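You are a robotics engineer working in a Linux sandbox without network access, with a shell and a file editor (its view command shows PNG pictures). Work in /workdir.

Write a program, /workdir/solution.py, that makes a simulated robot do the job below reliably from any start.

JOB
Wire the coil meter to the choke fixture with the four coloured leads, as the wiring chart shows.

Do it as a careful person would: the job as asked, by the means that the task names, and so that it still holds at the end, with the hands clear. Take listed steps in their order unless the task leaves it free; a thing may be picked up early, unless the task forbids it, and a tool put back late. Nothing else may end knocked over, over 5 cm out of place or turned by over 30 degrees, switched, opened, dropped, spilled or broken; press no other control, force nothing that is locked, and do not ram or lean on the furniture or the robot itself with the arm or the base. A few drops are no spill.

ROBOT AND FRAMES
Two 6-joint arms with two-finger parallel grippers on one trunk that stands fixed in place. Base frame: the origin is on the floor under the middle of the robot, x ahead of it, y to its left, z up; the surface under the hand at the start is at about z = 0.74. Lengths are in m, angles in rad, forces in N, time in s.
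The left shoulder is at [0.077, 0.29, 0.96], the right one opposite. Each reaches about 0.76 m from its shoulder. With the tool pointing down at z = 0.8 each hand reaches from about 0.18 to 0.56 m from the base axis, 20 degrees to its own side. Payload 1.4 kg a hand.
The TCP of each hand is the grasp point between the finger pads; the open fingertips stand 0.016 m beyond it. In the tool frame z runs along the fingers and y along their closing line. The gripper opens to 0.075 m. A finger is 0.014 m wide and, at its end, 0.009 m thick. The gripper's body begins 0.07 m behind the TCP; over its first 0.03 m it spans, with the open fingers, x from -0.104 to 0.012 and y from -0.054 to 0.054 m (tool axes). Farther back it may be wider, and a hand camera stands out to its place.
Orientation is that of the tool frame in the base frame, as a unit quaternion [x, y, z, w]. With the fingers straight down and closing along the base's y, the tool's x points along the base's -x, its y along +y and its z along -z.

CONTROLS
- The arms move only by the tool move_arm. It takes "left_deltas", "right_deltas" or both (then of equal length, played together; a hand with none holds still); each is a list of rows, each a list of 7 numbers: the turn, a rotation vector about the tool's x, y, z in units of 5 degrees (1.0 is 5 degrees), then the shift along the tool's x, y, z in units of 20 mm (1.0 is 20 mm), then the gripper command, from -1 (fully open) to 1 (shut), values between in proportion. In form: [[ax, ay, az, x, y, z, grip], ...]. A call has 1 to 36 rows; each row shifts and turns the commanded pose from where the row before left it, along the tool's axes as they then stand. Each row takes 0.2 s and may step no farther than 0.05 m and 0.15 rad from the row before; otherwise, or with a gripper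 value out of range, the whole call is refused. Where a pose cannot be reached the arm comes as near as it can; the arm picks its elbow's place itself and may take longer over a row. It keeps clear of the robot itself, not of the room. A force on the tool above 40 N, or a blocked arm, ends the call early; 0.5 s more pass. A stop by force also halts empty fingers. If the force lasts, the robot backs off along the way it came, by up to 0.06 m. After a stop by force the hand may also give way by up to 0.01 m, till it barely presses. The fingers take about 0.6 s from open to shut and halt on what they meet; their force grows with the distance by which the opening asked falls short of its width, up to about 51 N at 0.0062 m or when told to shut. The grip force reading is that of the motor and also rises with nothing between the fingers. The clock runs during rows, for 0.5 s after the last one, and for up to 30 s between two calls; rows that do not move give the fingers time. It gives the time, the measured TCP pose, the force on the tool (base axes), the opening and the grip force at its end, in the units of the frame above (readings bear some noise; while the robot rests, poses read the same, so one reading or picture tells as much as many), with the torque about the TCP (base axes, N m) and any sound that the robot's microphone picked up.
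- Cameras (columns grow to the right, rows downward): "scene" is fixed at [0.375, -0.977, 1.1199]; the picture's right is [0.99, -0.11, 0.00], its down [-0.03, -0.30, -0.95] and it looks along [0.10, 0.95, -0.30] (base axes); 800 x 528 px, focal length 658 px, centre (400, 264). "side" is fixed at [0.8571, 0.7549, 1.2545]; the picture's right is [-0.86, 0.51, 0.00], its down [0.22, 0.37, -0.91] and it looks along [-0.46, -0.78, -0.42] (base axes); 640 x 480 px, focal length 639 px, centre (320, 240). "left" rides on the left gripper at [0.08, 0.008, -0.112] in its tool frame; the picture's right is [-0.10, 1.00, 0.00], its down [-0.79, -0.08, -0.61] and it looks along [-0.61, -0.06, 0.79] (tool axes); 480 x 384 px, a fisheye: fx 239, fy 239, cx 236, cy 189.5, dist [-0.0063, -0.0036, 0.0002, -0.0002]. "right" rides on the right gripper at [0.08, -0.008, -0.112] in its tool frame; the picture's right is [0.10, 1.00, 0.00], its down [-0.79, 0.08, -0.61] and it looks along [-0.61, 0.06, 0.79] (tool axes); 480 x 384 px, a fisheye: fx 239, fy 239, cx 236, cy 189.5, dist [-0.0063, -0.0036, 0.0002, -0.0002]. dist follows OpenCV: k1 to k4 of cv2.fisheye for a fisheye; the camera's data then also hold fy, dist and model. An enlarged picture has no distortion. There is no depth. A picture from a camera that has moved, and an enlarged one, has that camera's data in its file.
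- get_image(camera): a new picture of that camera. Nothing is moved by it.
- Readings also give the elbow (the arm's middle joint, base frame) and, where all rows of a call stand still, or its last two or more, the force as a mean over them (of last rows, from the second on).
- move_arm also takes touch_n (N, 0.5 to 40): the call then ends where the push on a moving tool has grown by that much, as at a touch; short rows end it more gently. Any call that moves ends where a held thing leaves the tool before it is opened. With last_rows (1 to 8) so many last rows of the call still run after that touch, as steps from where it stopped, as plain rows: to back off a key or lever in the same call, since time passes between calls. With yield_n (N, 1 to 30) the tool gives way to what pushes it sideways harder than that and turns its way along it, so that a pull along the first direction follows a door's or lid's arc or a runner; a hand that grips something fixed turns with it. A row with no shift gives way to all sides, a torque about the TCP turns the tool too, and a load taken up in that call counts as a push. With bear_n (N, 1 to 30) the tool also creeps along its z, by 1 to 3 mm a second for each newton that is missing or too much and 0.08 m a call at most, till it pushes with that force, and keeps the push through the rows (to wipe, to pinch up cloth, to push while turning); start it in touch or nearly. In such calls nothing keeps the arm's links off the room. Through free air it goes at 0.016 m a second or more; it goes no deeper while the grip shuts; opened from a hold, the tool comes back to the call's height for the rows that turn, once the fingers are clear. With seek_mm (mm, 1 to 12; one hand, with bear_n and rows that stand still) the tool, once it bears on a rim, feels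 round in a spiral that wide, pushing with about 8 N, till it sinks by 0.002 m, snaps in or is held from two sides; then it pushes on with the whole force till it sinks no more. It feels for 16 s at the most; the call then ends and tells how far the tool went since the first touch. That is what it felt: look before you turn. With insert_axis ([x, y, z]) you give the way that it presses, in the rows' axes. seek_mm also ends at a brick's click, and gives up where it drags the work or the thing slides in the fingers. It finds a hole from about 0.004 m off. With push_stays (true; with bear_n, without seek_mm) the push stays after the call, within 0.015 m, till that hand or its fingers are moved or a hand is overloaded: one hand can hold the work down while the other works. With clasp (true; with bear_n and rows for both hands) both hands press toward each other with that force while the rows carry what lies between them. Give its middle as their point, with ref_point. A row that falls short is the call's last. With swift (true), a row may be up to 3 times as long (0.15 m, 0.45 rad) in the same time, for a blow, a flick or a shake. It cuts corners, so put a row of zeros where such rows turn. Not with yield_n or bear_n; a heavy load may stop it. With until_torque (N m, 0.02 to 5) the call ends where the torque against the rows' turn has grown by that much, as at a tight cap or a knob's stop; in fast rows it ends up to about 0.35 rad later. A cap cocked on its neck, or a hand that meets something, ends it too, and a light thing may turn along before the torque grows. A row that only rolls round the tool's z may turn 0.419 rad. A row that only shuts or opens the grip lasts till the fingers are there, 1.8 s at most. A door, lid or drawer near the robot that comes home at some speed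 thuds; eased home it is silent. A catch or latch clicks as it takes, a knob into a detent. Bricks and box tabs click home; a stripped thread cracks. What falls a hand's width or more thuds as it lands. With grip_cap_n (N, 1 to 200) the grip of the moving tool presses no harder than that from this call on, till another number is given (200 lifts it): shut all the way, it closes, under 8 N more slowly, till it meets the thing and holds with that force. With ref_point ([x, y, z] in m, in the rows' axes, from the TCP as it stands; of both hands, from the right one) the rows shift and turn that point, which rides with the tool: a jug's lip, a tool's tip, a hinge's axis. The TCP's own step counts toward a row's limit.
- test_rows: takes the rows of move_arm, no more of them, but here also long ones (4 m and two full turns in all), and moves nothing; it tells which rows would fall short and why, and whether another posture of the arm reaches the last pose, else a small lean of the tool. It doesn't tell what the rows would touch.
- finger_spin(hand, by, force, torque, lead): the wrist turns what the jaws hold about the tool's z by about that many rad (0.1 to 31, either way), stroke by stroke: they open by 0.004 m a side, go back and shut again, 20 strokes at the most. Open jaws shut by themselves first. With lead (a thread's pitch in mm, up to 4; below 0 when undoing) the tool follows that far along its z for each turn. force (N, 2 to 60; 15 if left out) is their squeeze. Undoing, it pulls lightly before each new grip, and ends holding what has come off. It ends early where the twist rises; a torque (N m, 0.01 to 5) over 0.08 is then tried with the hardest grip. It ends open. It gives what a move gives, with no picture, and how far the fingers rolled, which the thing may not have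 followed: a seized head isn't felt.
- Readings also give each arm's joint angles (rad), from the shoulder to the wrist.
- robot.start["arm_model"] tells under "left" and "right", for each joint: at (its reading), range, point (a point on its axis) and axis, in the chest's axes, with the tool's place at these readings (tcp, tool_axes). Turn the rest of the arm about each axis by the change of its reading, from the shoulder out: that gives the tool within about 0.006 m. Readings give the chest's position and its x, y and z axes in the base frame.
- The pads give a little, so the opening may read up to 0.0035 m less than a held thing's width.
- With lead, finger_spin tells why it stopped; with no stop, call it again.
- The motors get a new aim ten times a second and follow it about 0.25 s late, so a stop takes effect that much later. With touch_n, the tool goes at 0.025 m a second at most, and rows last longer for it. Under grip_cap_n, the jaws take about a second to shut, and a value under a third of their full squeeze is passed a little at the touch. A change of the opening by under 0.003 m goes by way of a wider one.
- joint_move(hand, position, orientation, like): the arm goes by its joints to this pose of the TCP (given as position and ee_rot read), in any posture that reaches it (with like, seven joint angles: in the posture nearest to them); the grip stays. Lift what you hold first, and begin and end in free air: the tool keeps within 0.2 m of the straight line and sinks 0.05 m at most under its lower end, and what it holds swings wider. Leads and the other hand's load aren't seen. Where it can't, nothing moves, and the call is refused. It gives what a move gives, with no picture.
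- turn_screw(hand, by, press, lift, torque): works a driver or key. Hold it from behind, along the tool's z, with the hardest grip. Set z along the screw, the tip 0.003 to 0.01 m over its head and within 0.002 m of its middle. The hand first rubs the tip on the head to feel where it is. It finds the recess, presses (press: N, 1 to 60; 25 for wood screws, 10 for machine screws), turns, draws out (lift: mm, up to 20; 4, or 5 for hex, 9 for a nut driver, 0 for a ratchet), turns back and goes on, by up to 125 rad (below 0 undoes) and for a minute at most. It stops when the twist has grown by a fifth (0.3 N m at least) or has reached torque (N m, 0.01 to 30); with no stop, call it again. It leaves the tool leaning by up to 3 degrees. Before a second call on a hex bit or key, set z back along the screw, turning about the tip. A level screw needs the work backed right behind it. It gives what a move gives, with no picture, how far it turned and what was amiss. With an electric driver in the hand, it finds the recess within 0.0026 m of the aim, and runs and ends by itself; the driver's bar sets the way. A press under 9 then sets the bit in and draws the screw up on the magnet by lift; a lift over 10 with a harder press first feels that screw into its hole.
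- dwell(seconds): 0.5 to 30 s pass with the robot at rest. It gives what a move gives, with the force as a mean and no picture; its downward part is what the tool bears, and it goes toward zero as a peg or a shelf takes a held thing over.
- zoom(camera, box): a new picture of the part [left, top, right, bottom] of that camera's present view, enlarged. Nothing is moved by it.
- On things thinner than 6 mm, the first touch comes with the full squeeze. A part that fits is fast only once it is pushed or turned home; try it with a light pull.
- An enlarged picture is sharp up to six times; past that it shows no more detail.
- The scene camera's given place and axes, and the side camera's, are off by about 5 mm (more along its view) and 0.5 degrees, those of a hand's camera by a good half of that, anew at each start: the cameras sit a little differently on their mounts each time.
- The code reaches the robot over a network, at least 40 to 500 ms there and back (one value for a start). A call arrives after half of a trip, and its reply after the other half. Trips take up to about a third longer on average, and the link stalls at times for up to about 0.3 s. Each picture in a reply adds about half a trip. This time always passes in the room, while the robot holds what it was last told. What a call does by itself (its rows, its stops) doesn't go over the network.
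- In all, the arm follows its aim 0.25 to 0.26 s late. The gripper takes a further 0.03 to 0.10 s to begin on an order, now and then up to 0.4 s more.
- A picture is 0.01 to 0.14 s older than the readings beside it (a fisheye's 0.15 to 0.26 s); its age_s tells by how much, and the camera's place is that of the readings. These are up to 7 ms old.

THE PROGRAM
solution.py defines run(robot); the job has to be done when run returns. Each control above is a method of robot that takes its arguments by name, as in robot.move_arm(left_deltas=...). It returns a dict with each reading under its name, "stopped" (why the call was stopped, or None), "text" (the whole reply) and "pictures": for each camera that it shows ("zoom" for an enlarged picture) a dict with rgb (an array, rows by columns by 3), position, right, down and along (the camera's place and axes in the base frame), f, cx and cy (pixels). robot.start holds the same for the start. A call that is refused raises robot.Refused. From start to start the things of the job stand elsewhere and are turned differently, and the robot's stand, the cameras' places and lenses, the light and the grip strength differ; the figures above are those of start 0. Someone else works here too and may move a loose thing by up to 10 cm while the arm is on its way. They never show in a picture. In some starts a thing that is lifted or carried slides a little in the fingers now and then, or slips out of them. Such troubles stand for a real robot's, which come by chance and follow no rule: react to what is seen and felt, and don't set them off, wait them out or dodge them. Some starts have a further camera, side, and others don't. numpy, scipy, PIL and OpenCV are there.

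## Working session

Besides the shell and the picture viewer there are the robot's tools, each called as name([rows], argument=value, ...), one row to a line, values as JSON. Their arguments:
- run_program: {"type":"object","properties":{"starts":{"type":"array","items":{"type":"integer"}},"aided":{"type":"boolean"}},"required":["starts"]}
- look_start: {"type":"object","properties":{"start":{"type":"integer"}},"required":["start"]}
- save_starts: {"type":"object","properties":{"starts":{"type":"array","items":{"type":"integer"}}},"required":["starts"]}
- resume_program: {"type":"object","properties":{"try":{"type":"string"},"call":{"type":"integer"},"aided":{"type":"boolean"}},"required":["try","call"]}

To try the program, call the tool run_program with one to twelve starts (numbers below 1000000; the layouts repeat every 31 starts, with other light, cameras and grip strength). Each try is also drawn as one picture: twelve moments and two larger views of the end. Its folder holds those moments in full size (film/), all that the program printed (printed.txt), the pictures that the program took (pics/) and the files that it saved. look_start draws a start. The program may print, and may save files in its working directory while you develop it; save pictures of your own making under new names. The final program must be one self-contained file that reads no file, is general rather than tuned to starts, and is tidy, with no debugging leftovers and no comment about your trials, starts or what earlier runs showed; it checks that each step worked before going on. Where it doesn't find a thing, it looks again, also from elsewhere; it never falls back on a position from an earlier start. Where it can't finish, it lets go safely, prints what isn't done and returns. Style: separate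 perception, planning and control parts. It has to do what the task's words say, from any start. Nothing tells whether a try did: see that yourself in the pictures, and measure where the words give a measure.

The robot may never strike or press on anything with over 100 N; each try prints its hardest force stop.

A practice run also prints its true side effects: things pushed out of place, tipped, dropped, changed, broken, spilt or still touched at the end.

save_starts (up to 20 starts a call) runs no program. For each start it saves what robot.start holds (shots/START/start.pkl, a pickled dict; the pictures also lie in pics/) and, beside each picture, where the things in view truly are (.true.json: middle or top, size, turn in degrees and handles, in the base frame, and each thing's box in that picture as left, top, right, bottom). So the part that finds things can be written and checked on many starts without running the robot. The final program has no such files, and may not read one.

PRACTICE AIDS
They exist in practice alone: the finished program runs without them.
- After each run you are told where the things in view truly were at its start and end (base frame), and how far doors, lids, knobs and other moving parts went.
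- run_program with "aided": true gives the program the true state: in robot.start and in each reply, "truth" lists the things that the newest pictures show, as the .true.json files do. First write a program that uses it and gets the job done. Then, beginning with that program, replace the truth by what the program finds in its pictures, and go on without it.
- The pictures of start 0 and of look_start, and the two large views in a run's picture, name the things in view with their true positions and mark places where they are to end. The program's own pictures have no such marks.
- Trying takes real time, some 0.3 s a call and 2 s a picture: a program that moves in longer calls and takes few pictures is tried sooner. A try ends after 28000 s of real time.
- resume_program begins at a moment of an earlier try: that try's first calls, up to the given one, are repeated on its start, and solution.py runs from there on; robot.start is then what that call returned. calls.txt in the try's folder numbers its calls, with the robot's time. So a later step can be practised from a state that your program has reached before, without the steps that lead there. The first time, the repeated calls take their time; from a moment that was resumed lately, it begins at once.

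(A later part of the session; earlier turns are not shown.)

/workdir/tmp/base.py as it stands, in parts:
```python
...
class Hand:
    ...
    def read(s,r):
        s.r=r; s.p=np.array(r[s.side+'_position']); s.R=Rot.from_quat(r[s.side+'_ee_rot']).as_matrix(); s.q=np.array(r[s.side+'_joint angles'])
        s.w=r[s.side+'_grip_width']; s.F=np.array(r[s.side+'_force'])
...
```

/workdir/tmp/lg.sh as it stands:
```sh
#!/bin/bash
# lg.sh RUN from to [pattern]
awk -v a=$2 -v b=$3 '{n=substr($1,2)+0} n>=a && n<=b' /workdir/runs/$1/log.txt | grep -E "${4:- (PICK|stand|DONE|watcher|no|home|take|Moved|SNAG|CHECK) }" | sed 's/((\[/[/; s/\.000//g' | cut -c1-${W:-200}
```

View /workdir/runs/029_start57/film.png

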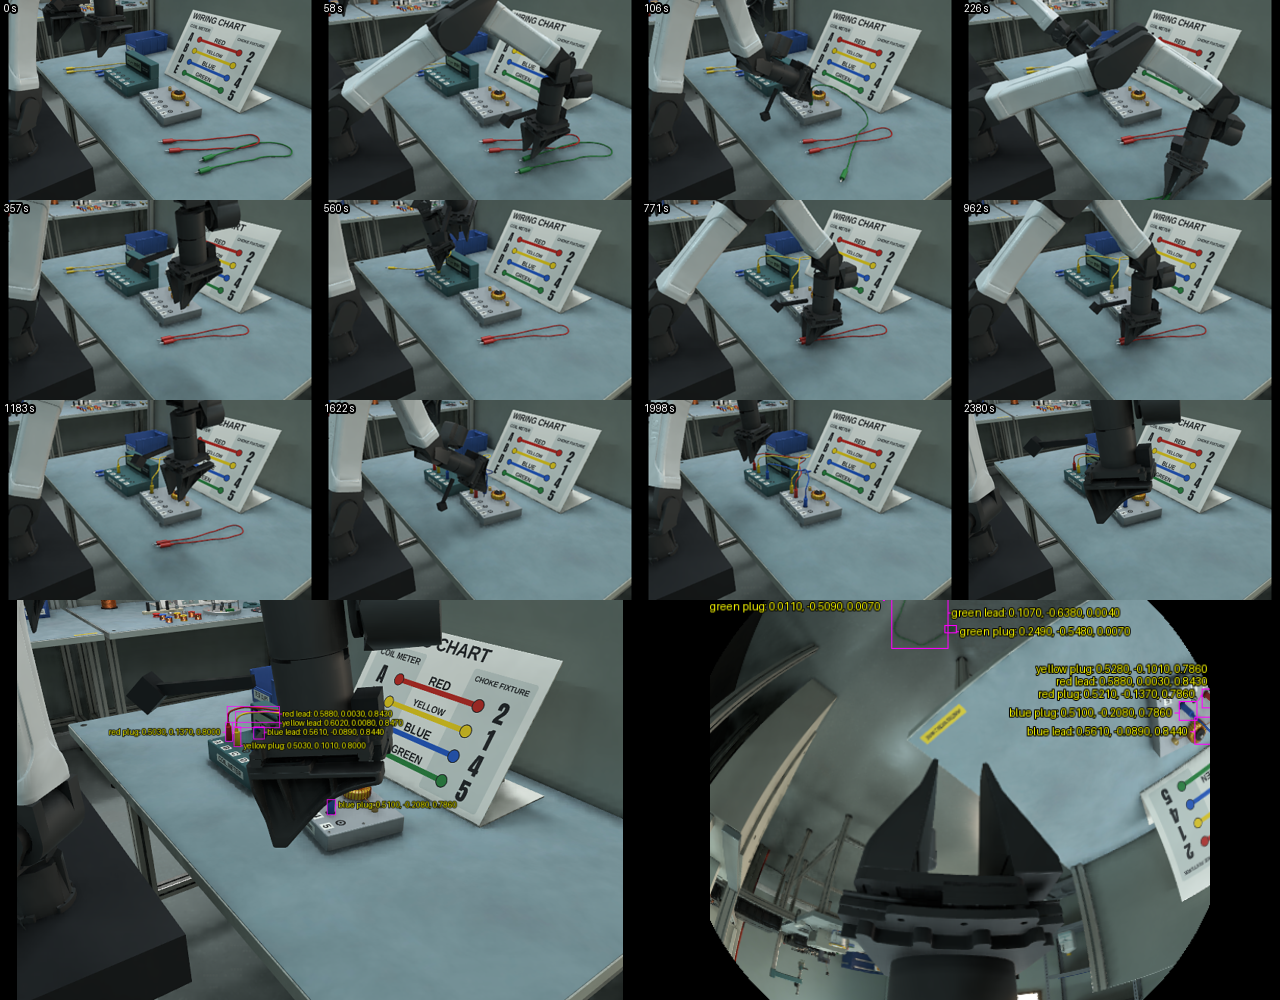

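```bash
cd /workdir; for s in 41 53 57 59; do echo == $s; W=150 tmp/lg.sh 029_start$s 0 1400 " (PICK|DONE|SNAG|UNPLUG|PULL|DRAW|DRAG|SPREAD|NOPICK|caught) " | sed 's/\[0\.[0-9]* -*0\.[0-9]* 0\.[0-9]*\] -*[0-9.]* [0-9]*).*//' ; done | cut -c1-120 | head -150
```

```text
== 41
#24 43s caught {} [-0.214 -0.621 0.394]
#28 50s PICK yellow left [0.322 0.400 0.746] -178.1 -32   None 
#65 115s DONE yellow meter 0.179 
#65 115s UNPLUG yellow meter 
#74 136s PULL 11.0 22.7 [1.100 0.500 -1] 0.011
#110 206s PICK yellow left [0.334 0.392 0.745] -133.3 -32   None 
#147 272s DONE yellow meter -0.751 
#151 280s PICK yellow left [0.271 0.348 0.745] 147.6 -32   None 
#196 357s DONE yellow fixture -0.174 
#200 365s PICK green right [0.346 -0.439 0.745] 149.7 0  regrip ([0.368 -0.318 0.746] 150.0) 
#244 442s DONE green fixture -0.734 
#248 450s PICK green right [0.321 -0.479 0.745] -175.6 -32   None 
#287 518s DONE green meter -0.375 
#291 526s PICK blue left [0.274 0.228 0.744] 167.5 -32   None 
#343 615s DONE blue meter 6.6 
#347 622s PICK blue left [0.269 0.183 0.745] 163.3 -12  regrip ([0.248 0.252 0.746] 165.0) 
#401 713s DONE blue fixture -0.032 
#405 722s PICK red right [0.258 -0.280 0.745] 146.4 -32   None 
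#441 785s DONE red fixture -0.050 
#447 796s PICK red right [0.246 -0.317 0.745] -165.9 -32   None 
#489 868s DONE red meter -0.100 
#521 961s DONE blue meter -0.267 
== 53
#24 44s caught {} [-0.217 -0.632 0.396]
#28 51s PICK yellow left [0.298 0.537 0.746] 165.9 -32   None 
#64 116s DONE yellow meter -0.097 
#64 116s UNPLUG yellow meter 
#73 136s PULL 11.0 21.0 [0.400 0.300 -1.200] 0.011
#113 206s PICK yellow left [0.259 0.531 0.746] -168.3 -32   None 
#150 269s DONE yellow meter 0.099 
#154 278s PICK yellow left [0.359 0.594 0.746] 148.2 -32   None 
#197 353s DONE yellow fixture -0.422 
#201 361s PICK green right [0.378 -0.290 0.744] 156.3 -32   None 
#247 436s DONE green fixture -0.674 
#251 444s PICK green right [0.366 -0.335 0.745] -121.5 -32   None 
#290 514s DONE green meter -0.664 
#294 522s PICK blue left [0.323 0.436 0.745] 144.6 -32   None 
#330 588s DONE blue meter 0.520 
#334 595s PICK blue left [0.309 0.387 0.746] 152.4 0  regrip ([0.294 0.428 0.746] 165.0) 
#354 626s PICK blue left [0.327 0.420 0.745] 144.5 0  regrip ([0.354 0.398 0.746] 180.0) 
#404 713s DONE blue fixture 0.271 
#408 721s PICK red right [0.368 -0.174 0.745] -146.2 0  regrip ([0.369 -0.142 0.746] 165.0) 
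#472 820s DONE red fixture 6.7 
#476 827s PICK red right [0.383 -0.261 0.746] -79.2 -12   ([0.234 -0.232 0.746] -135.0) 
#495 858s PICK red left [0.247 -0.223 0.745] -111.4 -32   None 
#507 887s PICK red left [0.248 -0.222 0.745] -111.6 -12  regrip ([0.234 0.038 0.746] -120.0) 
#537 941s PICK red left [0.271 0.079 0.745] -129.4 0  regrip ([0.234 0.098 0.746] -120.0) 
#594 1038s PICK red left [0.278 0.160 0.745] -145.5 0  regrip ([0.234 0.188 0.746] -120.0) 
#661 1151s PICK red left [0.307 0.221 0.745] -159.4 12  regrip ([0.309 0.338 0.746] -150.0) 
#686 1192s SPREAD red
#686 1192s NOPICK red meter 
#686 1192s UNPLUG red fixture 
#695 1215s PULL 11.0 20.7 [-0.500 -0.200 0] 0.011
#734 1285s PICK red right [0.355 -0.385 0.746] 178.6 -32   None 
#783 1367s DONE red fixture -0.589 
#787 1375s PICK red right [0.461 -0.186 0.746] -167.3 0   ([0.249 0.038 0.746] -105.0) 
#812 1422s PICK red left [0.238 0.037 0.746] -88.4 -32   None 
#868 1520s DONE red meter 0.669 
== 57
#24 47s caught {} [-0.214 -0.627 0.406]
#27 51s PICK green right [0.454 -0.467 0.744] 170.6 0  regrip ([0.371 -0.446 0.746] -165.0) 
#74 138s DONE green fixture -0.990 
#74 138s UNPLUG green fixture 
#83 161s PULL 11.0 21.1 [0.100 0.100 0] 0.011
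#144 290s DRAW green None
#144 290s SPREAD green
#144 290s NOPICK green fixture 
#168 337s DRAW green None
#171 344s DRAG green [0.349 -0.566 0.740] ()
#173 347s DRAG green [0.413 -0.495 0.745] ()
#196 392s DRAW green None
#196 392s SPREAD green
#196 392s NOPICK green fixture 
#220 439s DRAW green None
#223 446s DRAG green [0.349 -0.566 0.740] ()
#225 448s DRAG green [0.413 -0.495 0.745] ()
#248 492s DRAW green None
#248 492s SPREAD green
#248 492s NOPICK green fixture 
#251 496s PICK yellow left [0.370 0.318 0.747] 163.5 -32   None 
#287 564s DONE yellow meter -0.117 
#291 572s PICK yellow left [0.398 0.361 0.746] 141.9 -32   None 
#330 647s DONE yellow fixture -0.460 
#338 661s SPREAD red
#338 661s PICK red right [0.412 -0.342 0.746] 163.0 0   None 
#356 691s SPREAD red
#356 691s PICK red right [0.416 -0.325 0.746] 163.0 0   None 
#374 722s SPREAD red
#374 722s PICK red right [0.416 -0.327 0.746] 162.7 0   None 
#392 752s SPREAD red
#392 752s PICK red right [0.410 -0.341 0.745] 160.4 0   None 
#410 783s SPREAD red
#410 783s PICK red right [0.408 -0.339 0.745] 159.4 0   None 
#428 814s SPREAD red
#428 814s PICK red right [0.412 -0.322 0.748] 160.7 0   None 
#446 844s SPREAD red
#446 844s PICK red right [0.412 -0.324 0.748] 161.2 0   None 
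#464 874s SPREAD red
#464 874s PICK red right [0.405 -0.340 0.746] 156.1 0   None 
#479 902s NOPICK red fixture 
#482 904s DRAW red None
#484 908s DRAG red [0.408 -0.326 0.748] [0.480 -0.376 0.747] 0.090) ([0.508 -0.362 0.747] 0.105) ([0.520 -0.365 0.747] 0
#484 908s PICK red right [0.480 -0.376 0.747] 155.6 0   ([0.521 -0.416 0.746] 180.0) 
#495 924s DRAG red [0.404 -0.340 0.748] [0.473 -0.369 0.747] 0.075) ([0.519 -0.361 0.747] 0.120) ([0.528 -0.392 0.747] 0
#495 924s PICK red right [0.519 -0.361 0.747] 165.6 0   ([0.521 -0.416 0.746] 180.0) 
#510 944s SPREAD red
#510 944s PICK red right [0.409 -0.331 0.748] 162.4 0   None 
#528 974s SPREAD red
#528 974s PICK red right [0.401 -0.349 0.744] 159.9 0   None 
#545 1003s SPREAD red
#545 1003s PICK red right [0.402 -0.334 0.745] 162.7 0   None 
#562 1032s SPREAD red
#562 1032s PICK red right [0.396 -0.352 0.746] 159.5 0   None 
#580 1060s SPREAD red
#580 1060s PICK red right [0.400 -0.325 0.746] 161.1 0   None 
#597 1088s SPREAD red
#597 1088s PICK red right [0.399 -0.341 0.746] 155.8 0   None 
#615 1118s SPREAD red
#615 1118s PICK red right [0.397 -0.344 0.746] 154.9 0   None 
#633 1149s SPREAD red
#633 1149s PICK red right [0.394 -0.352 0.746] 158.9 0   None 
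#647 1176s NOPICK red fixture 
#650 1178s DRAW red None
#652 1183s DRAG red [0.395 -0.350 0.746] [0.477 -0.385 0.747] 0.090) ([0.512 -0.372 0.747] 0.120) ([0.519 -0.402 0.747] 
#652 1183s PICK red right [0.477 -0.385 0.747] 158.2 0   ([0.533 -0.393 0.746] -165.0) 
#669 1208s PICK red right [0.416 -0.344 0.745] 176.9 0  regrip ([0.371 -0.386 0.746] 180.0) 
#723 1306s DONE red fixture -0.760 
#727 1315s PICK red right [0.441 -0.425 0.746] -145.2 -32   None 
#774 1401s DONE red meter -0.202 
#778 1410s PICK blue left [0.469 0.200 0.745] 171.4 12  regrip ([0.356 0.244 0.746] 180.0) 
#801 1447s PICK blue left [0.410 0.263 0.747] -164.6 -32   None 
#837 1517s DONE blue meter 0.017 
#841 1525s PICK blue left [0.387 0.220 0.744] 155.2 0   ([0.326 -0.026 0.746] 135.0) 
#865 1572s PICK blue right [0.324 -0.026 0.746] 166.3 0  regrip ([0.326 -0.116 0.746] -120.0) 
#907 1654s PICK blue right [0.326 -0.167 0.746] -152.5 -32   None 
#941 1720s DONE blue fixture -0.002 
#970 1778s DRAW green None
#970 1778s SPREAD green
#970 1778s NOPICK green fixture 
#994 1821s DRAW green None
#997 1828s DRAG green [0.349 -0.566 0.740] ()
#999 1830s DRAG green [0.413 -0.495 0.745] ()
#1022 1871s DRAW green None
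#1022 1871s SPREAD green
#1022 1871s NOPICK green fixture 
#1046 1914s DRAW green None
#1049 1921s DRAG green [0.349 -0.566 0.740] ()
#1051 1924s DRAG green [0.413 -0.495 0.745] ()
#1074 1964s DRAW green None
```

```bash
cd /workdir; for s in 59; do echo == $s; W=200 tmp/lg.sh 029_start$s 0 1400 " (PICK|DONE|SNAG|UNPLUG|PULL|DRAW|DRAG|SPREAD|NOPICK|caught|CHECK) " ; done | cut -c1-175 | head -120
```

```text
== 59
#24 44s caught {} [-0.214 -0.636 0.397]
#28 51s PICK yellow left [0.430 0.507 0.745] -161.3 0  regrip ([0.352 0.422 0.746] -165.0) [0.417 0.541 0.746] -72.0 90) ([0.430 0.500 0.746] -71.0 90))
#87 142s DONE yellow meter -0.294 [0.411 0.555 0.747] -145.0 90) ([0.454 0.251 0.800] -85.0 2))
#87 142s UNPLUG yellow meter [0.411 0.555 0.747] -145.0 90) ([0.454 0.251 0.800] -85.0 2))
#96 163s PULL 11.0 23.8 [-0.100 -0.400 -0.200] 0.011
#134 228s PICK yellow left [0.305 0.426 0.746] -142.1 -32   None [0.306 0.416 0.747] -54.0 90) ([0.296 0.598 0.747] -93.0 90))
#167 287s DONE yellow meter -0.285 [0.454 0.251 0.800] -105.0 2) ([0.357 0.593 0.747] 9.0 90))
#171 295s PICK yellow left [0.354 0.597 0.746] 98.2 -32   None [0.453 0.251 0.800] -105.0 1) ([0.357 0.593 0.747] 9.0 90))
#224 387s DONE yellow fixture None [0.453 0.251 0.800] -104.0 0) ([0.481 0.051 0.790] 15.0 6))
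#228 394s PICK green right [0.303 -0.228 0.744] 164.4 -32   None [0.298 -0.231 0.746] -107.0 90) ([0.286 -0.273 0.746] -104.0 90))
#267 460s DONE green fixture -1.029 [0.462 -0.092 0.786] -72.0 1) ([0.292 -0.265 0.747] -75.0 90))
#271 468s PICK green right [0.298 -0.264 0.745] -164.6 -32   None [0.462 -0.092 0.786] -72.0 1) ([0.292 -0.265 0.747] -75.0 90))
#322 556s DONE green meter -0.039 [0.462 -0.092 0.786] -72.0 0) ([0.454 0.143 0.800] -84.0 3))
#326 563s SPREAD red
#326 563s PICK red right [0.371 -0.130 0.745] -178.1 0   None [0.360 -0.114 0.747] 77.0 90) ([0.367 -0.132 0.747] 91.0 90))
#336 578s SPREAD red
#336 578s PICK red right [0.371 -0.129 0.745] -177.7 0   None [0.360 -0.114 0.747] 77.0 90) ([0.367 -0.132 0.747] 91.0 90))
#361 613s SPREAD red
#361 613s PICK red right [0.372 -0.110 0.745] 173.3 0   None [0.366 -0.097 0.746] 73.0 90) ([0.369 -0.113 0.746] 82.0 90))
#379 642s PICK red right [0.370 -0.110 0.745] 177.8 0  regrip ([0.322 -0.148 0.746] 165.0) [0.364 -0.099 0.747] 81.0 90) ([0.366 -0.114 0.747] 86.0 90))
#388 655s PICK red right [0.370 -0.111 0.745] 177.7 12  regrip ([0.322 -0.148 0.746] 165.0) [0.364 -0.099 0.747] 80.0 90) ([0.366 -0.114 0.747] 86.0 90))
#397 667s SPREAD red
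#397 667s PICK red right [0.370 -0.111 0.745] 176.9 0   None [0.364 -0.098 0.746] 79.0 90) ([0.366 -0.114 0.747] 86.0 90))
#415 696s PICK red right [0.368 -0.111 0.745] 177.7 24  regrip ([0.322 -0.148 0.746] 165.0) [0.362 -0.099 0.747] 82.0 90) ([0.365 -0.114 0.747] 87.0 90))
#424 708s SPREAD red
#424 708s PICK red right [0.368 -0.111 0.745] 176.3 0   None [0.362 -0.098 0.746] 80.0 90) ([0.365 -0.113 0.747] 85.0 90))
#439 734s NOPICK red fixture [0.362 -0.098 0.746] 80.0 90) ([0.365 -0.113 0.747] 85.0 90))
#442 736s DRAW red None
#444 740s DRAG red [0.367 -0.109 0.745] [0.480 -0.141 0.747] 0.120) ([0.502 -0.119 0.746] 0.135) ([0.515 -0.120 0.746] 0.150) ([0.523 -0.159 0.747] 0.165) ([0.536 -0.164 0.747
#444 740s PICK red right [0.523 -0.159 0.747] 161.4 12   ([0.532 -0.178 0.746] 180.0) [0.361 -0.098 0.746] 82.0 90) ([0.364 -0.113 0.747] 87.0 90))
#464 768s PICK red right [0.399 -0.161 0.745] -140.0 0  regrip ([0.412 -0.178 0.746] 150.0) [0.381 -0.218 0.747] 131.0 90) ([0.394 -0.166 0.749] 137.0 75))
#502 819s PICK red right [0.394 -0.177 0.745] 173.3 -32   None [0.390 -0.216 0.747] 132.0 90) ([0.390 -0.179 0.747] 86.0 86))
#538 881s DONE red fixture -0.326 [0.411 -0.201 0.747] 126.0 90) ([0.475 0.015 0.786] 152.0 2))
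#542 888s PICK red right [0.415 -0.198 0.745] -143.3 0   ([0.277 -0.208 0.746] -135.0) [0.411 -0.201 0.747] 126.0 90) ([0.475 0.015 0.786] 151.0 1))
#560 914s PICK red left [0.371 -0.165 0.745] -155.4 34  regrip ([0.307 0.092 0.746] 120.0) [0.367 -0.169 0.747] 114.0 90) ([0.475 0.015 0.786] 151.0 1))
#594 973s PICK red left [0.325 0.069 0.744] 138.0 0  regrip ([0.277 0.032 0.746] 180.0) [0.325 0.068 0.747] 47.0 90) ([0.474 0.015 0.786] 151.0 0))
#615 1008s PICK red left [0.293 0.022 0.744] 159.3 0  regrip ([0.277 0.152 0.746] 135.0) [0.293 0.022 0.746] 69.0 90) ([0.474 0.015 0.786] 151.0 0))
#637 1041s PICK red left [0.333 0.100 0.745] 137.3 0  regrip ([0.277 0.242 0.746] 120.0) [0.334 0.100 0.747] 46.0 90) ([0.474 0.015 0.786] 150.0 0))
#646 1055s SNAG 41.1 [0.341 0.156 0.790]
#653 1064s DRAW red [0.414 0.119 0.740]
#653 1064s PICK red right [0.333 0.100 0.744] 135.4 24   ([0.382 -0.328 0.746] 150.0) [0.334 0.099 0.746] 45.0 90) ([0.474 0.015 0.786] 150.0 0))
#698 1155s PICK red right [0.378 -0.325 0.746] -178.0 0   ([0.292 -0.118 0.746] -120.0) [0.374 -0.323 0.749] 98.0 76) ([0.474 0.015 0.786] 150.0 0))
#722 1191s PICK red left [0.288 -0.116 0.745] -109.1 -32   None [0.286 -0.120 0.746] 160.0 90) ([0.474 0.015 0.786] 150.0 0))
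#747 1227s NOPICK red meter [0.267 -0.129 0.747] 147.0 90) ([0.474 0.015 0.786] 149.0 0))
#747 1227s UNPLUG red fixture [0.267 -0.129 0.747] 147.0 90) ([0.474 0.015 0.786] 149.0 0))
#756 1252s PULL 11.0 4.2 [5.0 3.3 -8.1] 0.011
#757 1259s PULL 13.2 26.8 [0.300 0.900 -0.400] 0.011
#796 1326s PICK red right [0.358 -0.378 0.746] -177.6 -32   None [0.498 -0.187 0.747] -42.0 90) ([0.353 -0.374 0.747] 102.0 87))
#839 1398s DONE red fixture -0.836 [0.535 -0.166 0.747] -70.0 90) ([0.473 0.015 0.786] 145.0 1))
#843 1405s PICK red right [0.538 -0.165 0.745] -159.1 12   ([0.277 -0.058 0.746] -135.0) [0.535 -0.166 0.747] -70.0 90) ([0.473 0.014 0.786] 145.0 0))
#870 1444s PICK red left [0.390 -0.068 0.745] -148.9 12  regrip ([0.292 0.002 0.746] -135.0) [0.380 -0.076 0.750] -96.0 70) ([0.473 0.015 0.786] 144.0 0))
#960 1598s DONE red meter -0.827 [0.454 0.287 0.800] -170.0 1) ([0.473 0.015 0.786] 145.0 0))
#964 1605s PICK blue left [0.330 0.319 0.746] 165.7 0  regrip ([0.307 0.422 0.746] 165.0) [0.341 0.360 0.747] -107.0 90) ([0.330 0.318 0.747] -105.0 90))
#994 1647s PICK blue left [0.359 0.271 0.754] -176.6 12  regrip ([0.367 0.392 0.746] 180.0) [0.343 0.339 0.747] -102.0 90) ([0.357 0.269 0.756] -93.0 53))
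#1052 1740s DONE blue meter 0.143 [0.393 0.336 0.747] -107.0 90) ([0.454 0.179 0.800] -81.0 3))
#1056 1747s PICK blue left [0.392 0.339 0.744] 163.0 24  regrip ([0.367 0.362 0.746] -165.0) [0.393 0.336 0.747] -107.0 90) ([0.454 0.179 0.800] -82.0 2))
#1122 1858s PICK blue left [0.345 0.304 0.745] -165.6 12  regrip ([0.337 0.302 0.746] -135.0) [0.346 0.300 0.749] -171.0 76) ([0.453 0.179 0.800] -82.0 0))
#1132 1869s PICK blue left [0.345 0.303 0.746] -165.4 24  regrip ([0.337 0.302 0.746] -135.0) [0.346 0.300 0.749] -171.0 76) ([0.453 0.179 0.800] -82.0 0))
#1158 1912s SNAG 37.6 [0.458 0.046 0.900]
#1164 1919s DRAW blue [0.442 0.317 0.740]
#1164 1919s SPREAD blue
#1164 1919s NOPICK blue fixture [0.467 0.106 0.750] -81.0 70) ([0.454 0.177 0.800] -78.0 1))
#1164 1919s UNPLUG blue meter [0.467 0.106 0.750] -81.0 70) ([0.454 0.177 0.800] -78.0 1))
#1172 1937s PULL 11.0 22.4 [1.2 -0.7 -1.9] 0.011
#1215 2012s PICK blue left [0.311 0.579 0.746] 173.7 -32   None [0.486 0.454 0.747] -117.0 90) ([0.314 0.571 0.748] 94.0 96))
#1261 2091s PICK blue left [0.295 0.524 0.745] 174.8 -32   None [0.466 0.441 0.747] -143.0 90) ([0.297 0.517 0.746] 84.0 90))
```

View /workdir/runs/029_start59/film.png

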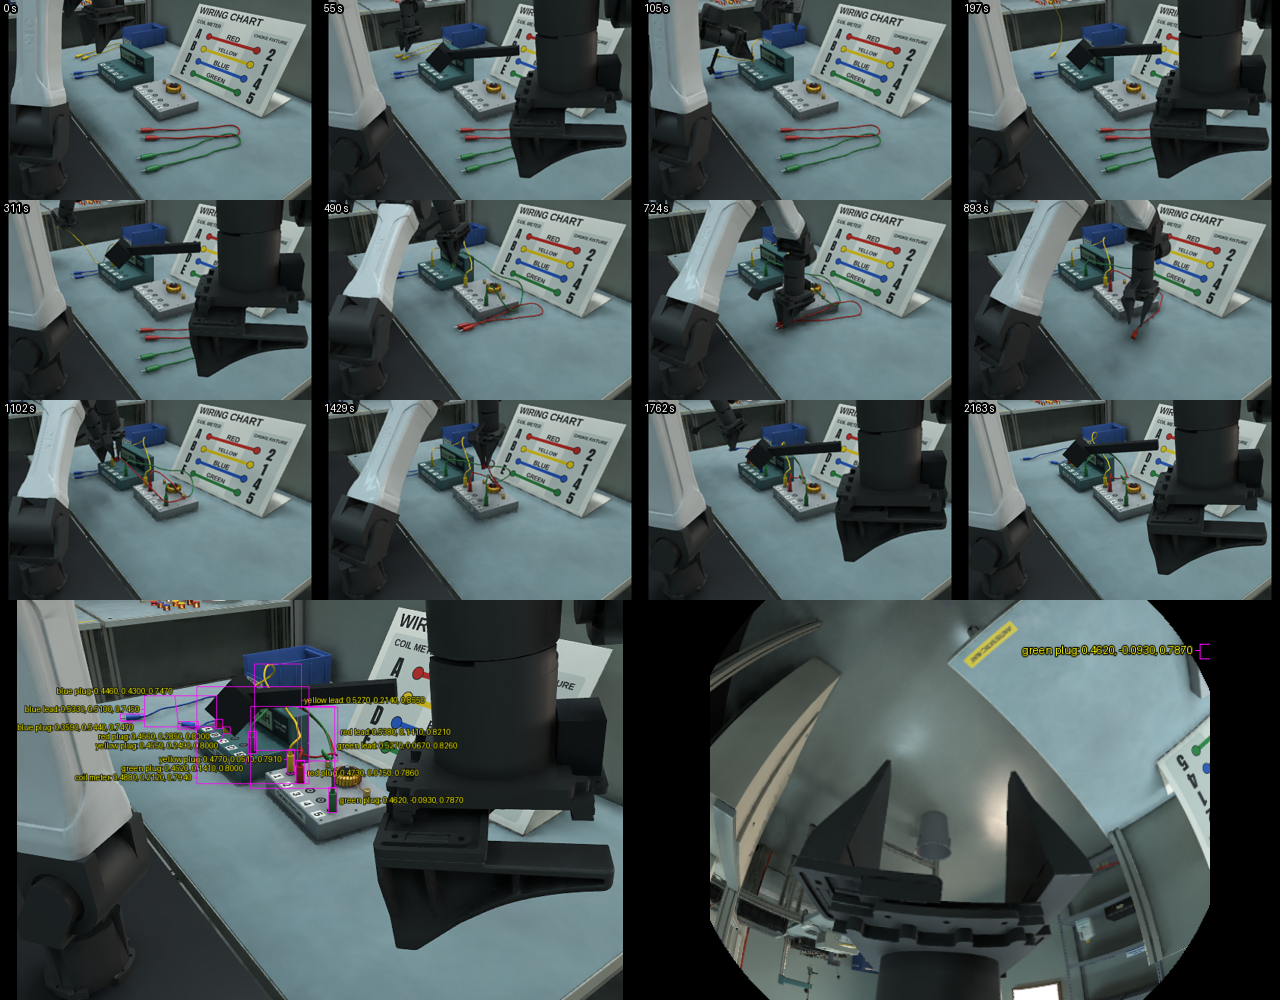

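```bash
cd /workdir; cat > tmp/st.py <<'EOF'
import sys,glob,re,collections
pat=sys.argv[1:]
tot=collections.Counter()
for d in sorted(sum([glob.glob('/workdir/runs/'+p) for p in pat],[])):
    try: L=open(d+'/log.txt').read().split('\n')
    except: continue
    idx=[i for i,l in enumerate(L) if ' PICK ' in l]
    for i,j in zip(idx,idx[1:]+[len(L)]):
        seg=L[i:j]; l=seg[0].split()
        ends=[k for k,s in enumerate(seg) if re.search(r' (END|NOPICK|DONE|DRAW|SPREAD|UNPLUG|DRAG) ',s)]
        seg=seg[:ends[0]+1] if ends else seg
        prev=L[i-1]
        m=re.search(r'\] (-?[\d.]+) (-?\d+) ',seg[0]); tilt=int(m.group(2))
        typ='spread' if 'SPREAD' in prev else 'draw' if 'DRAW' in prev else 'drag' if 'DRAG' in prev else 'direct' if tilt==-32 else 'regrip' if 'regrip' in seg[0] else 'move'
        # phases
        takes=[k for k,s in enumerate(seg) if ' take ' in s]
        stands=[k for k,s in enumerate(seg) if ' stand ' in s]
        shut=[k for k,s in enumerate(seg) if ' play ' in s and re.search(r' w 0\.0(09|1[0-3]) ',s+' ')]
        cage=[k for k,s in enumerate(seg) if ' play ' in s and re.search(r' w 0\.01[56] ',s+' ') and shut and k>shut[0]]
        if any(' DONE ' in s for s in seg): out='DONE'
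        elif any(' SNAG ' in s for s in seg): out='snag'
        elif stands: out='standfail'
        elif not shut: out='takefail'
        elif typ=='regrip': out='regripfail' if cage else 'lost'
        else: out='ok'
        n=int(seg[-1].split()[0][1:] if seg[-1] else 0)-int(l[0][1:])
        tot[typ,out]+=1
        if out not in('DONE','ok') and typ!='spread': print(d.split('/')[-1],l[0],l[3],l[4],typ,tilt,out,n)
for k in sorted(tot): print(k,tot[k])
EOF
python tmp/st.py '025*' '026*' '029*'
```

```text
Traceback (most recent call last):
  File "/workdir/tmp/st.py", line 13, in <module>
    m=re.search(r'\] (-?[\d.]+) (-?\d+) ',seg[0]); tilt=int(m.group(2))
                                                            ^^^^^^^
AttributeError: 'NoneType' object has no attribute 'group'
```

```bash
cd /workdir; sed -i "s/m=re.search(r'\\\\] (-?\[\\\\d.\]+) (-?\\\\d+) ',seg\[0\]); tilt=int(m.group(2))/m=re.search(r'\\\\] (-?[\\\\d.]+) (-?\\\\d+) ',seg[0])\n        if not m: continue\n        tilt=int(m.group(2))/" tmp/st.py; grep -h " PICK " runs/02[569]*/log.txt | grep -v -E '\] -?[0-9.]+ -?[0-9]+ ' | head -3; python tmp/st.py '025*' '026*' '029*'
```

```text
#28 55s PICK yellow left [0.315 0.352 0.747] (-0.559 False 0.000) False None (([0.329 0.387 0.746] -113.0 90) ([0.312 0.347 0.746] -113.0 90))
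#72 134s PICK yellow left [0.352 0.378 0.746] (-0.559 False 0.000) False None (([0.348 0.377 0.747] -127.0 90) ([0.453 0.101 0.800] -104.0 1))
#136 248s PICK green right [0.271 -0.382 0.745] (-0.559 False 0.000) False None (([0.274 -0.381 0.746] -75.0 90) ([0.285 -0.424 0.746] -75.0 90))
029_start53 #334 blue left regrip 0 regripfail 20
029_start53 #495 red left direct -32 takefail 12
029_start53 #507 red left regrip -12 regripfail 30
029_start53 #537 red left regrip 0 standfail 57
029_start53 #594 red left regrip 0 standfail 67
029_start53 #661 red left regrip 12 lost 25
029_start57 #484 red right drag 0 takefail 11
029_start57 #495 red right drag 0 takefail 15
029_start57 #652 red right drag 0 takefail 17
029_start57 #778 blue left regrip 12 regripfail 23
029_start57 #865 blue right regrip 0 standfail 42
029_start59 #379 red right regrip 0 takefail 9
029_start59 #388 red right regrip 12 takefail 9
029_start59 #415 red right regrip 24 takefail 9
029_start59 #444 red right drag 12 takefail 20
029_start59 #464 red right regrip 0 regripfail 38
029_start59 #560 red left regrip 34 regripfail 34
029_start59 #594 red left regrip 0 regripfail 21
029_start59 #615 red left regrip 0 regripfail 22
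029_start59 #637 red left regrip 0 snag 16
029_start59 #722 red left direct -32 takefail 25
029_start59 #964 blue left regrip 0 regripfail 30
029_start59 #1056 blue left regrip 24 standfail 66
029_start59 #1122 blue left regrip 12 takefail 10
029_start59 #1132 blue left regrip 24 snag 32
029_start59 #1215 blue left direct -32 standfail 46
029_start59 #1261 blue left direct -32 standfail -1261
('direct', 'DONE') 26
('direct', 'standfail') 2
('direct', 'takefail') 2
('drag', 'takefail') 4
('draw', 'ok') 1
('move', 'ok') 6
('regrip', 'DONE') 9
('regrip', 'lost') 1
('regrip', 'regripfail') 8
('regrip', 'snag') 2
('regrip', 'standfail') 4
('regrip', 'takefail') 4
('spread', 'ok') 1
('spread', 'takefail') 20
```

```bash
cd /workdir; grep -l grip_cap runs/*/solution.py | head -3; P=" (PICK|play|take|stand|watcher|SNAG) "; W=190 tmp/lg.sh 029_start53 334 354 "$P"; echo; W=190 tmp/lg.sh 029_start53 507 594 "$P"
```

```text
#334 595s PICK blue left [0.309 0.387 0.746] 152.4 0  regrip ([0.294 0.428 0.746] 165.0) [0.404 0.179 0.800] -103.0 2) ([0.301 0.386 0.747] -118.0 90))
#335 599s play left 9 [0.308 0.388 0.794] strain 2.2 F (-0.600 -0.200 0.200) w 0.030 
#336 599s take False 1.922 1.719 39.1 0.479 [0.309 0.386 0.745] 0.202 [0.404 0.179 0.800] -103.0 2) ([0.301 0.386 0.747] -118.0 90))
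#337 601s play left 4 [0.309 0.386 0.772] strain 0.610 F (-0.100 -0.100 0.300) w 0.030 
#338 601s take False 0.077 0.051 17.2 0.284 [0.308 0.386 0.745] 0.144 [0.404 0.179 0.800] -103.0 2) ([0.301 0.386 0.747] -118.0 90))
#339 603s play left 5 [0.309 0.385 0.755] strain 2.9 F (0 -0.200 4.2) w 0.030 
#340 603s take True 1.227 0.420 0.066 0.184 [0.308 0.386 0.746] 0.247 [0.404 0.179 0.800] -103.0 2) ([0.301 0.386 0.747] -118.0 90))
#341 605s play left 2 [0.308 0.385 0.755] strain 1.991 F (-1.100 -0.700 0.800) w 0.011 
#342 607s play left 5 [0.307 0.384 0.814] strain 2.1 F (-0.100 0 -0.700) w 0.011 
#343 609s play left 5 [0.368 0.400 0.815] strain 1.349 F (-3.9 -1 0.300) w 0.011 
#344 611s play left 5 [0.353 0.411 0.780] strain 3.3 F (2.4 0.400 -1) w 0.011 
#345 612s play left 5 [0.295 0.427 0.763] strain 1.778 F (1.400 -0.900 -0.200) w 0.011 
#346 614s play left 4 [0.295 0.428 0.756] strain 1.967 F (-0.500 -0.600 1.900) w 0.011 
#347 616s play left 1 [0.296 0.430 0.756] strain 3.0 F (-3.1 -0.900 1) w 0.018 
#348 617s play left 2 [0.295 0.430 0.756] strain 2.1 F (0.100 -1.500 3.8) w 0.015 
#349 621s play left 13 [0.302 0.428 0.763] strain 6.7 F (-1.600 0.100 4.0) w 0.015 
#351 623s play left 5 [0.301 0.428 0.792] strain 1.104 F (-0.600 -0.200 -0.200) w 0.015 
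#352 626s play left 12 [0.292 0.430 0.846] strain 0.931 F (1.300 0.600 0.700) w 0.015 
#354 626s PICK blue left [0.327 0.420 0.745] 144.5 0  regrip ([0.354 0.398 0.746] 180.0) [0.403 0.179 0.800] -103.0 1) ([0.320 0.419 0.747] -126.0 90))

#507 887s PICK red left [0.248 -0.222 0.745] -111.6 -12  regrip ([0.234 0.038 0.746] -120.0) [0.369 0.036 0.792] -67.0 2) ([0.239 -0.224 0.747] -23.0 90))
#508 893s play right 14 [0.228 -0.500 0.987] strain 3.2 F (-0.600 1.300 0.300) w 0.026 
#509 900s play left 28 [0.251 -0.221 0.800] strain 4.4 F (-0.100 -1 -0.400) w 0.031 
#510 900s take False 0.029 1.090 42.4 0.829 [0.249 -0.224 0.747] 16.1 [0.369 0.036 0.792] -67.0 2) ([0.239 -0.224 0.747] -23.0 90))
#511 902s play left 4 [0.250 -0.218 0.770] strain 4.9 F (-1.500 1.500 0.500) w 0.031 
#512 902s take False 0.540 4.1 11.3 0.715 [0.251 -0.224 0.748] 16.1 [0.369 0.036 0.792] -67.0 2) ([0.239 -0.224 0.747] -23.0 90))
#513 904s play left 4 [0.254 -0.223 0.765] strain 8.7 F (-0.200 0.700 2.7) w 0.031 
#514 904s take True 0.551 2.6 0.652 0.804 [0.250 -0.225 0.754] 16.1 [0.369 0.036 0.792] -67.0 2) ([0.239 -0.224 0.747] -23.0 90))
#515 906s play left 2 [0.253 -0.223 0.765] strain 1.332 F (-1.400 0.900 0.500) w 0.011 
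#516 908s play left 5 [0.251 -0.213 0.825] strain 6.0 F (-2.6 4.3 -0.600) w 0.011 
#517 909s play left 5 [0.245 -0.205 0.894] strain 3.8 F (-1.700 3.0 -1.400) w 0.011 
#518 911s play left 5 [0.285 -0.157 0.915] strain 3.8 F (1.200 -2.0 0.300) w 0.011 
#519 913s play left 5 [0.316 -0.090 0.925] strain 3.0 F (0.300 -0.900 -0.600) w 0.011 
#520 915s play left 5 [0.326 -0.027 0.927] strain 3.3 F (0.900 -0.300 -0.100) w 0.011 
#521 916s play left 5 [0.317 0.044 0.923] strain 3.1 F (2.4 -0.200 0.300) w 0.011 
#522 918s play left 5 [0.290 0.111 0.908] strain 3.8 F (0.100 -1 0.600) w 0.011 
#523 920s play left 5 [0.284 0.117 0.848] strain 3.8 F (-0.300 -1 0.900) w 0.011 
#524 922s play left 5 [0.274 0.098 0.790] strain 4.4 F (-0.800 0.400 0.200) w 0.011 
#525 924s play left 5 [0.238 0.040 0.765] strain 2.4 F (-0.800 0.600 -0.700) w 0.011 
#526 925s play left 4 [0.238 0.039 0.759] strain 4.1 F (-0.100 1.100 2.6) w 0.011 
#527 926s play left 1 [0.239 0.038 0.759] strain 5.5 F (-0.200 0.900 1.200) w 0.016 
#528 928s play left 3 [0.239 0.038 0.759] strain 2.0 F (0.700 1.100 2.8) w 0.016 
#529 930s play left 10 [0.243 0.041 0.762] strain 4.3 F (-0.700 0.900 2.4) w 0.016 
#530 930s take True 18.3 1.580 3.0 4.2 [0.249 0.050 0.748] 0.688 [0.368 0.036 0.792] -67.0 1) ([0.241 0.050 0.748] -25.0 95))
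#531 932s play left 4 [0.251 0.056 0.762] strain 1.621 F (0.200 -0.600 0.100) w 0.016 
#532 934s play left 3 [0.253 0.057 0.761] strain 4.3 F (-0.800 0.200 4.2) w 0.016 
#534 936s play left 5 [0.252 0.057 0.792] strain 0.912 F (-0.200 0.300 -1.400) w 0.016 
#535 941s play left 18 [0.248 0.052 0.850] strain 1.877 F (2.5 -1.800 -0.100) w 0.016 
#537 941s PICK red left [0.271 0.079 0.745] -129.4 0  regrip ([0.234 0.098 0.746] -120.0) [0.368 0.036 0.792] -67.0 1) ([0.264 0.079 0.747] -40.0 90))
#538 946s play left 15 [0.271 0.077 0.796] strain 2.5 F (-0.300 0.300 1.300) w 0.030 
#539 946s take False 2.6 1.744 41.7 0.143 [0.271 0.080 0.745] 0.540 [0.368 0.036 0.792] -67.0 1) ([0.264 0.079 0.747] -40.0 90))
#540 948s play left 4 [0.270 0.080 0.771] strain 1.300 F (-0.600 -0.500 0.100) w 0.030 
#541 948s take False 0.976 0.809 17.1 0.085 [0.272 0.081 0.745] 0.518 [0.368 0.036 0.792] -67.0 1) ([0.264 0.079 0.747] -40.0 90))
#542 951s play left 5 [0.272 0.080 0.756] strain 4.4 F (-2.1 1.800 4.3) w 0.030 
#543 951s take True 0.013 0.228 0.568 0.396 [0.272 0.080 0.746] 0.590 [0.368 0.036 0.792] -67.0 1) ([0.264 0.079 0.747] -40.0 90))
#544 952s play left 2 [0.272 0.080 0.757] strain 1.517 F (-0.400 -0.600 -0.200) w 0.011 
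#545 954s play left 5 [0.277 0.106 0.787] strain 3.7 F (0.900 -0.500 -0.300) w 0.011 
#546 956s play left 4 [0.281 0.153 0.796] strain 1.874 F (1.100 -1.500 -1.300) w 0.011 
#547 958s play left 5 [0.267 0.151 0.782] strain 2.5 F (1.700 0.500 0.200) w 0.011 
#548 960s play left 5 [0.235 0.099 0.764] strain 1.586 F (0.600 0.500 0.200) w 0.011 
#549 961s play left 4 [0.236 0.097 0.757] strain 3.4 F (1.500 1.500 5.1) w 0.011 
#550 963s play left 1 [0.238 0.095 0.756] strain 4.9 F (1.500 1.400 5.2) w 0.016 
#551 964s play left 3 [0.238 0.095 0.756] strain 1.944 F (-1 1.600 4.9) w 0.016 
#552 968s play left 13 [0.245 0.101 0.762] strain 6.5 F (-2.2 4.8 10.2) w 0.016 
#553 968s take True 8.8 1.202 4.8 2.5 [0.247 0.101 0.747] 8.2 [0.368 0.036 0.792] -66.0 0) ([0.239 0.102 0.750] -36.0 104))
#554 970s play left 3 [0.248 0.105 0.763] strain 4.9 F (-1.700 -0.200 2.8) w 0.016 
#555 971s play left 4 [0.249 0.106 0.762] strain 7.5 F (-0.100 1.300 7.7) w 0.015 
#556 971s take True 7.8 0.999 0.303 1.787 [0.250 0.105 0.751] 12.2 [0.368 0.036 0.792] -66.0 0) ([0.241 0.105 0.750] -38.0 103))
#557 973s play left 3 [0.253 0.111 0.763] strain 2.7 F (0.100 -1.300 1.300) w 0.016 
#558 974s play left 3 [0.254 0.112 0.762] strain 2.2 F (-1 -1.900 0.900) w 0.016 
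#559 976s play left 2 [0.254 0.112 0.762] strain 5.9 F (-0.500 -0.200 5.7) w 0.016 
#560 976s take True 8.2 1.213 0.310 4.8 [0.256 0.111 0.751] 16.2 [0.368 0.036 0.792] -66.0 0) ([0.247 0.111 0.750] -37.0 103))
#561 978s play left 4 [0.261 0.121 0.763] strain 3.8 F (-2.2 -0.100 -0.300) w 0.016 
#562 979s play left 4 [0.262 0.119 0.762] strain 3.9 F (-0.800 0.500 2.7) w 0.016 
#563 979s take True 8.2 1.186 0.370 4.0 [0.263 0.119 0.751] 16.1 [0.368 0.036 0.792] -66.0 0) ([0.257 0.119 0.750] -35.0 102))
#564 981s play left 4 [0.268 0.127 0.764] strain 2.0 F (-0.200 -0.600 -0.600) w 0.016 
#565 983s play left 3 [0.267 0.126 0.763] strain 3.2 F (0.200 0.500 2.9) w 0.016 
#566 983s take True 7.9 1.193 0.281 3.3 [0.268 0.125 0.752] 16.1 [0.368 0.036 0.792] -66.0 0) ([0.262 0.125 0.750] -32.0 103))
#567 985s play left 4 [0.271 0.132 0.766] strain 0.983 F (0.300 -1.200 -1.200) w 0.016 
#568 986s play left 3 [0.271 0.133 0.763] strain 3.0 F (-0.200 -0.100 2.6) w 0.016 
#569 986s take True 7.3 1.352 0.247 2.4 [0.272 0.132 0.752] 16.1 [0.368 0.036 0.792] -66.0 0) ([0.265 0.131 0.750] -29.0 104))
#570 988s play left 2 [0.272 0.133 0.763] strain 1.207 F (0.100 -0.700 -0.200) w 0.011 
#571 990s play left 5 [0.272 0.135 0.827] strain 1.371 F (-0.300 0.200 0.100) w 0.011 
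#572 992s play left 5 [0.272 0.134 0.897] strain 2.1 F (-1.200 -0.100 -0.400) w 0.011 
#573 995s play left 10 [0.316 0.183 0.896] strain 0.978 F (0.600 -0.300 -0.300) w 0.011 
#574 997s play left 8 [0.360 0.234 0.902] strain 1.049 F (0.400 0.200 0.800) w 0.011 
#575 999s play left 7 [0.398 0.290 0.924] strain 2.6 F (-0.300 -0.500 -1) w 0.011 
#576 1001s play left 7 [0.400 0.288 0.854] strain 1.525 F (-1 0.700 0.900) w 0.011 
#576 1001s watcher [0.326 0.011 1.014]
#577 1006s play right 18 [0.323 0.013 1.015] strain 4.1 F (-0.800 -0.500 0.900) w 0.026 
#579 1006s stand red meter tip [-3.9 -0.4 38.3] lean [-13.4 -0.6 -55.7] held [-1.4 0.4 -7.4] [0.4 13.0 -0.4] [0.368 0.036 0.792] -65.0 0) ([0.406 0.287 0.851] -99.0 14))
#580 1009s play left 4 [0.399 0.288 0.882] strain 2.6 F (0.400 -0.300 -1.400) w 0.011 
#581 1014s play right 18 [0.230 -0.502 0.991] strain 3.7 F (0.700 0.100 -0.200) w 0.026 
#582 1017s play left 8 [0.376 0.281 0.907] strain 1.837 F (-1.900 -0.300 -0.600) w 0.011 
#583 1019s play left 8 [0.313 0.255 0.885] strain 3.0 F (0 -0.100 -0.100) w 0.011 
#584 1022s play left 10 [0.257 0.223 0.904] strain 4.5 F (0.100 -1.500 0.400) w 0.011 
#585 1024s play left 5 [0.257 0.221 0.827] strain 3.9 F (-0.500 -0.300 -0.200) w 0.011 
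#586 1026s play left 5 [0.241 0.195 0.765] strain 2.3 F (0 -0.200 -0.100) w 0.011 
#587 1027s play left 4 [0.241 0.194 0.763] strain 7.9 F (0.400 1.300 6.6) w 0.011 
#588 1028s play left 2 [0.239 0.193 0.763] strain 0.647 F (-1.200 0.100 1.300) w 0.027 
#589 1030s play left 4 [0.237 0.193 0.792] strain 1.658 F (0.100 -0.500 -0.600) w 0.027 
#590 1034s play left 17 [0.341 0.224 0.926] strain 0.871 F (-0.400 -0.600 -0.800) w 0.027 
#592 1038s play left 7 [0.256 0.189 0.839] strain 2.5 F (1.300 1 0.500) w 0.027 
#594 1038s PICK red left [0.278 0.160 0.745] -145.5 0  regrip ([0.234 0.188 0.746] -120.0) [0.368 0.036 0.792] -65.0 0) ([0.270 0.160 0.747] -57.0 90))
```

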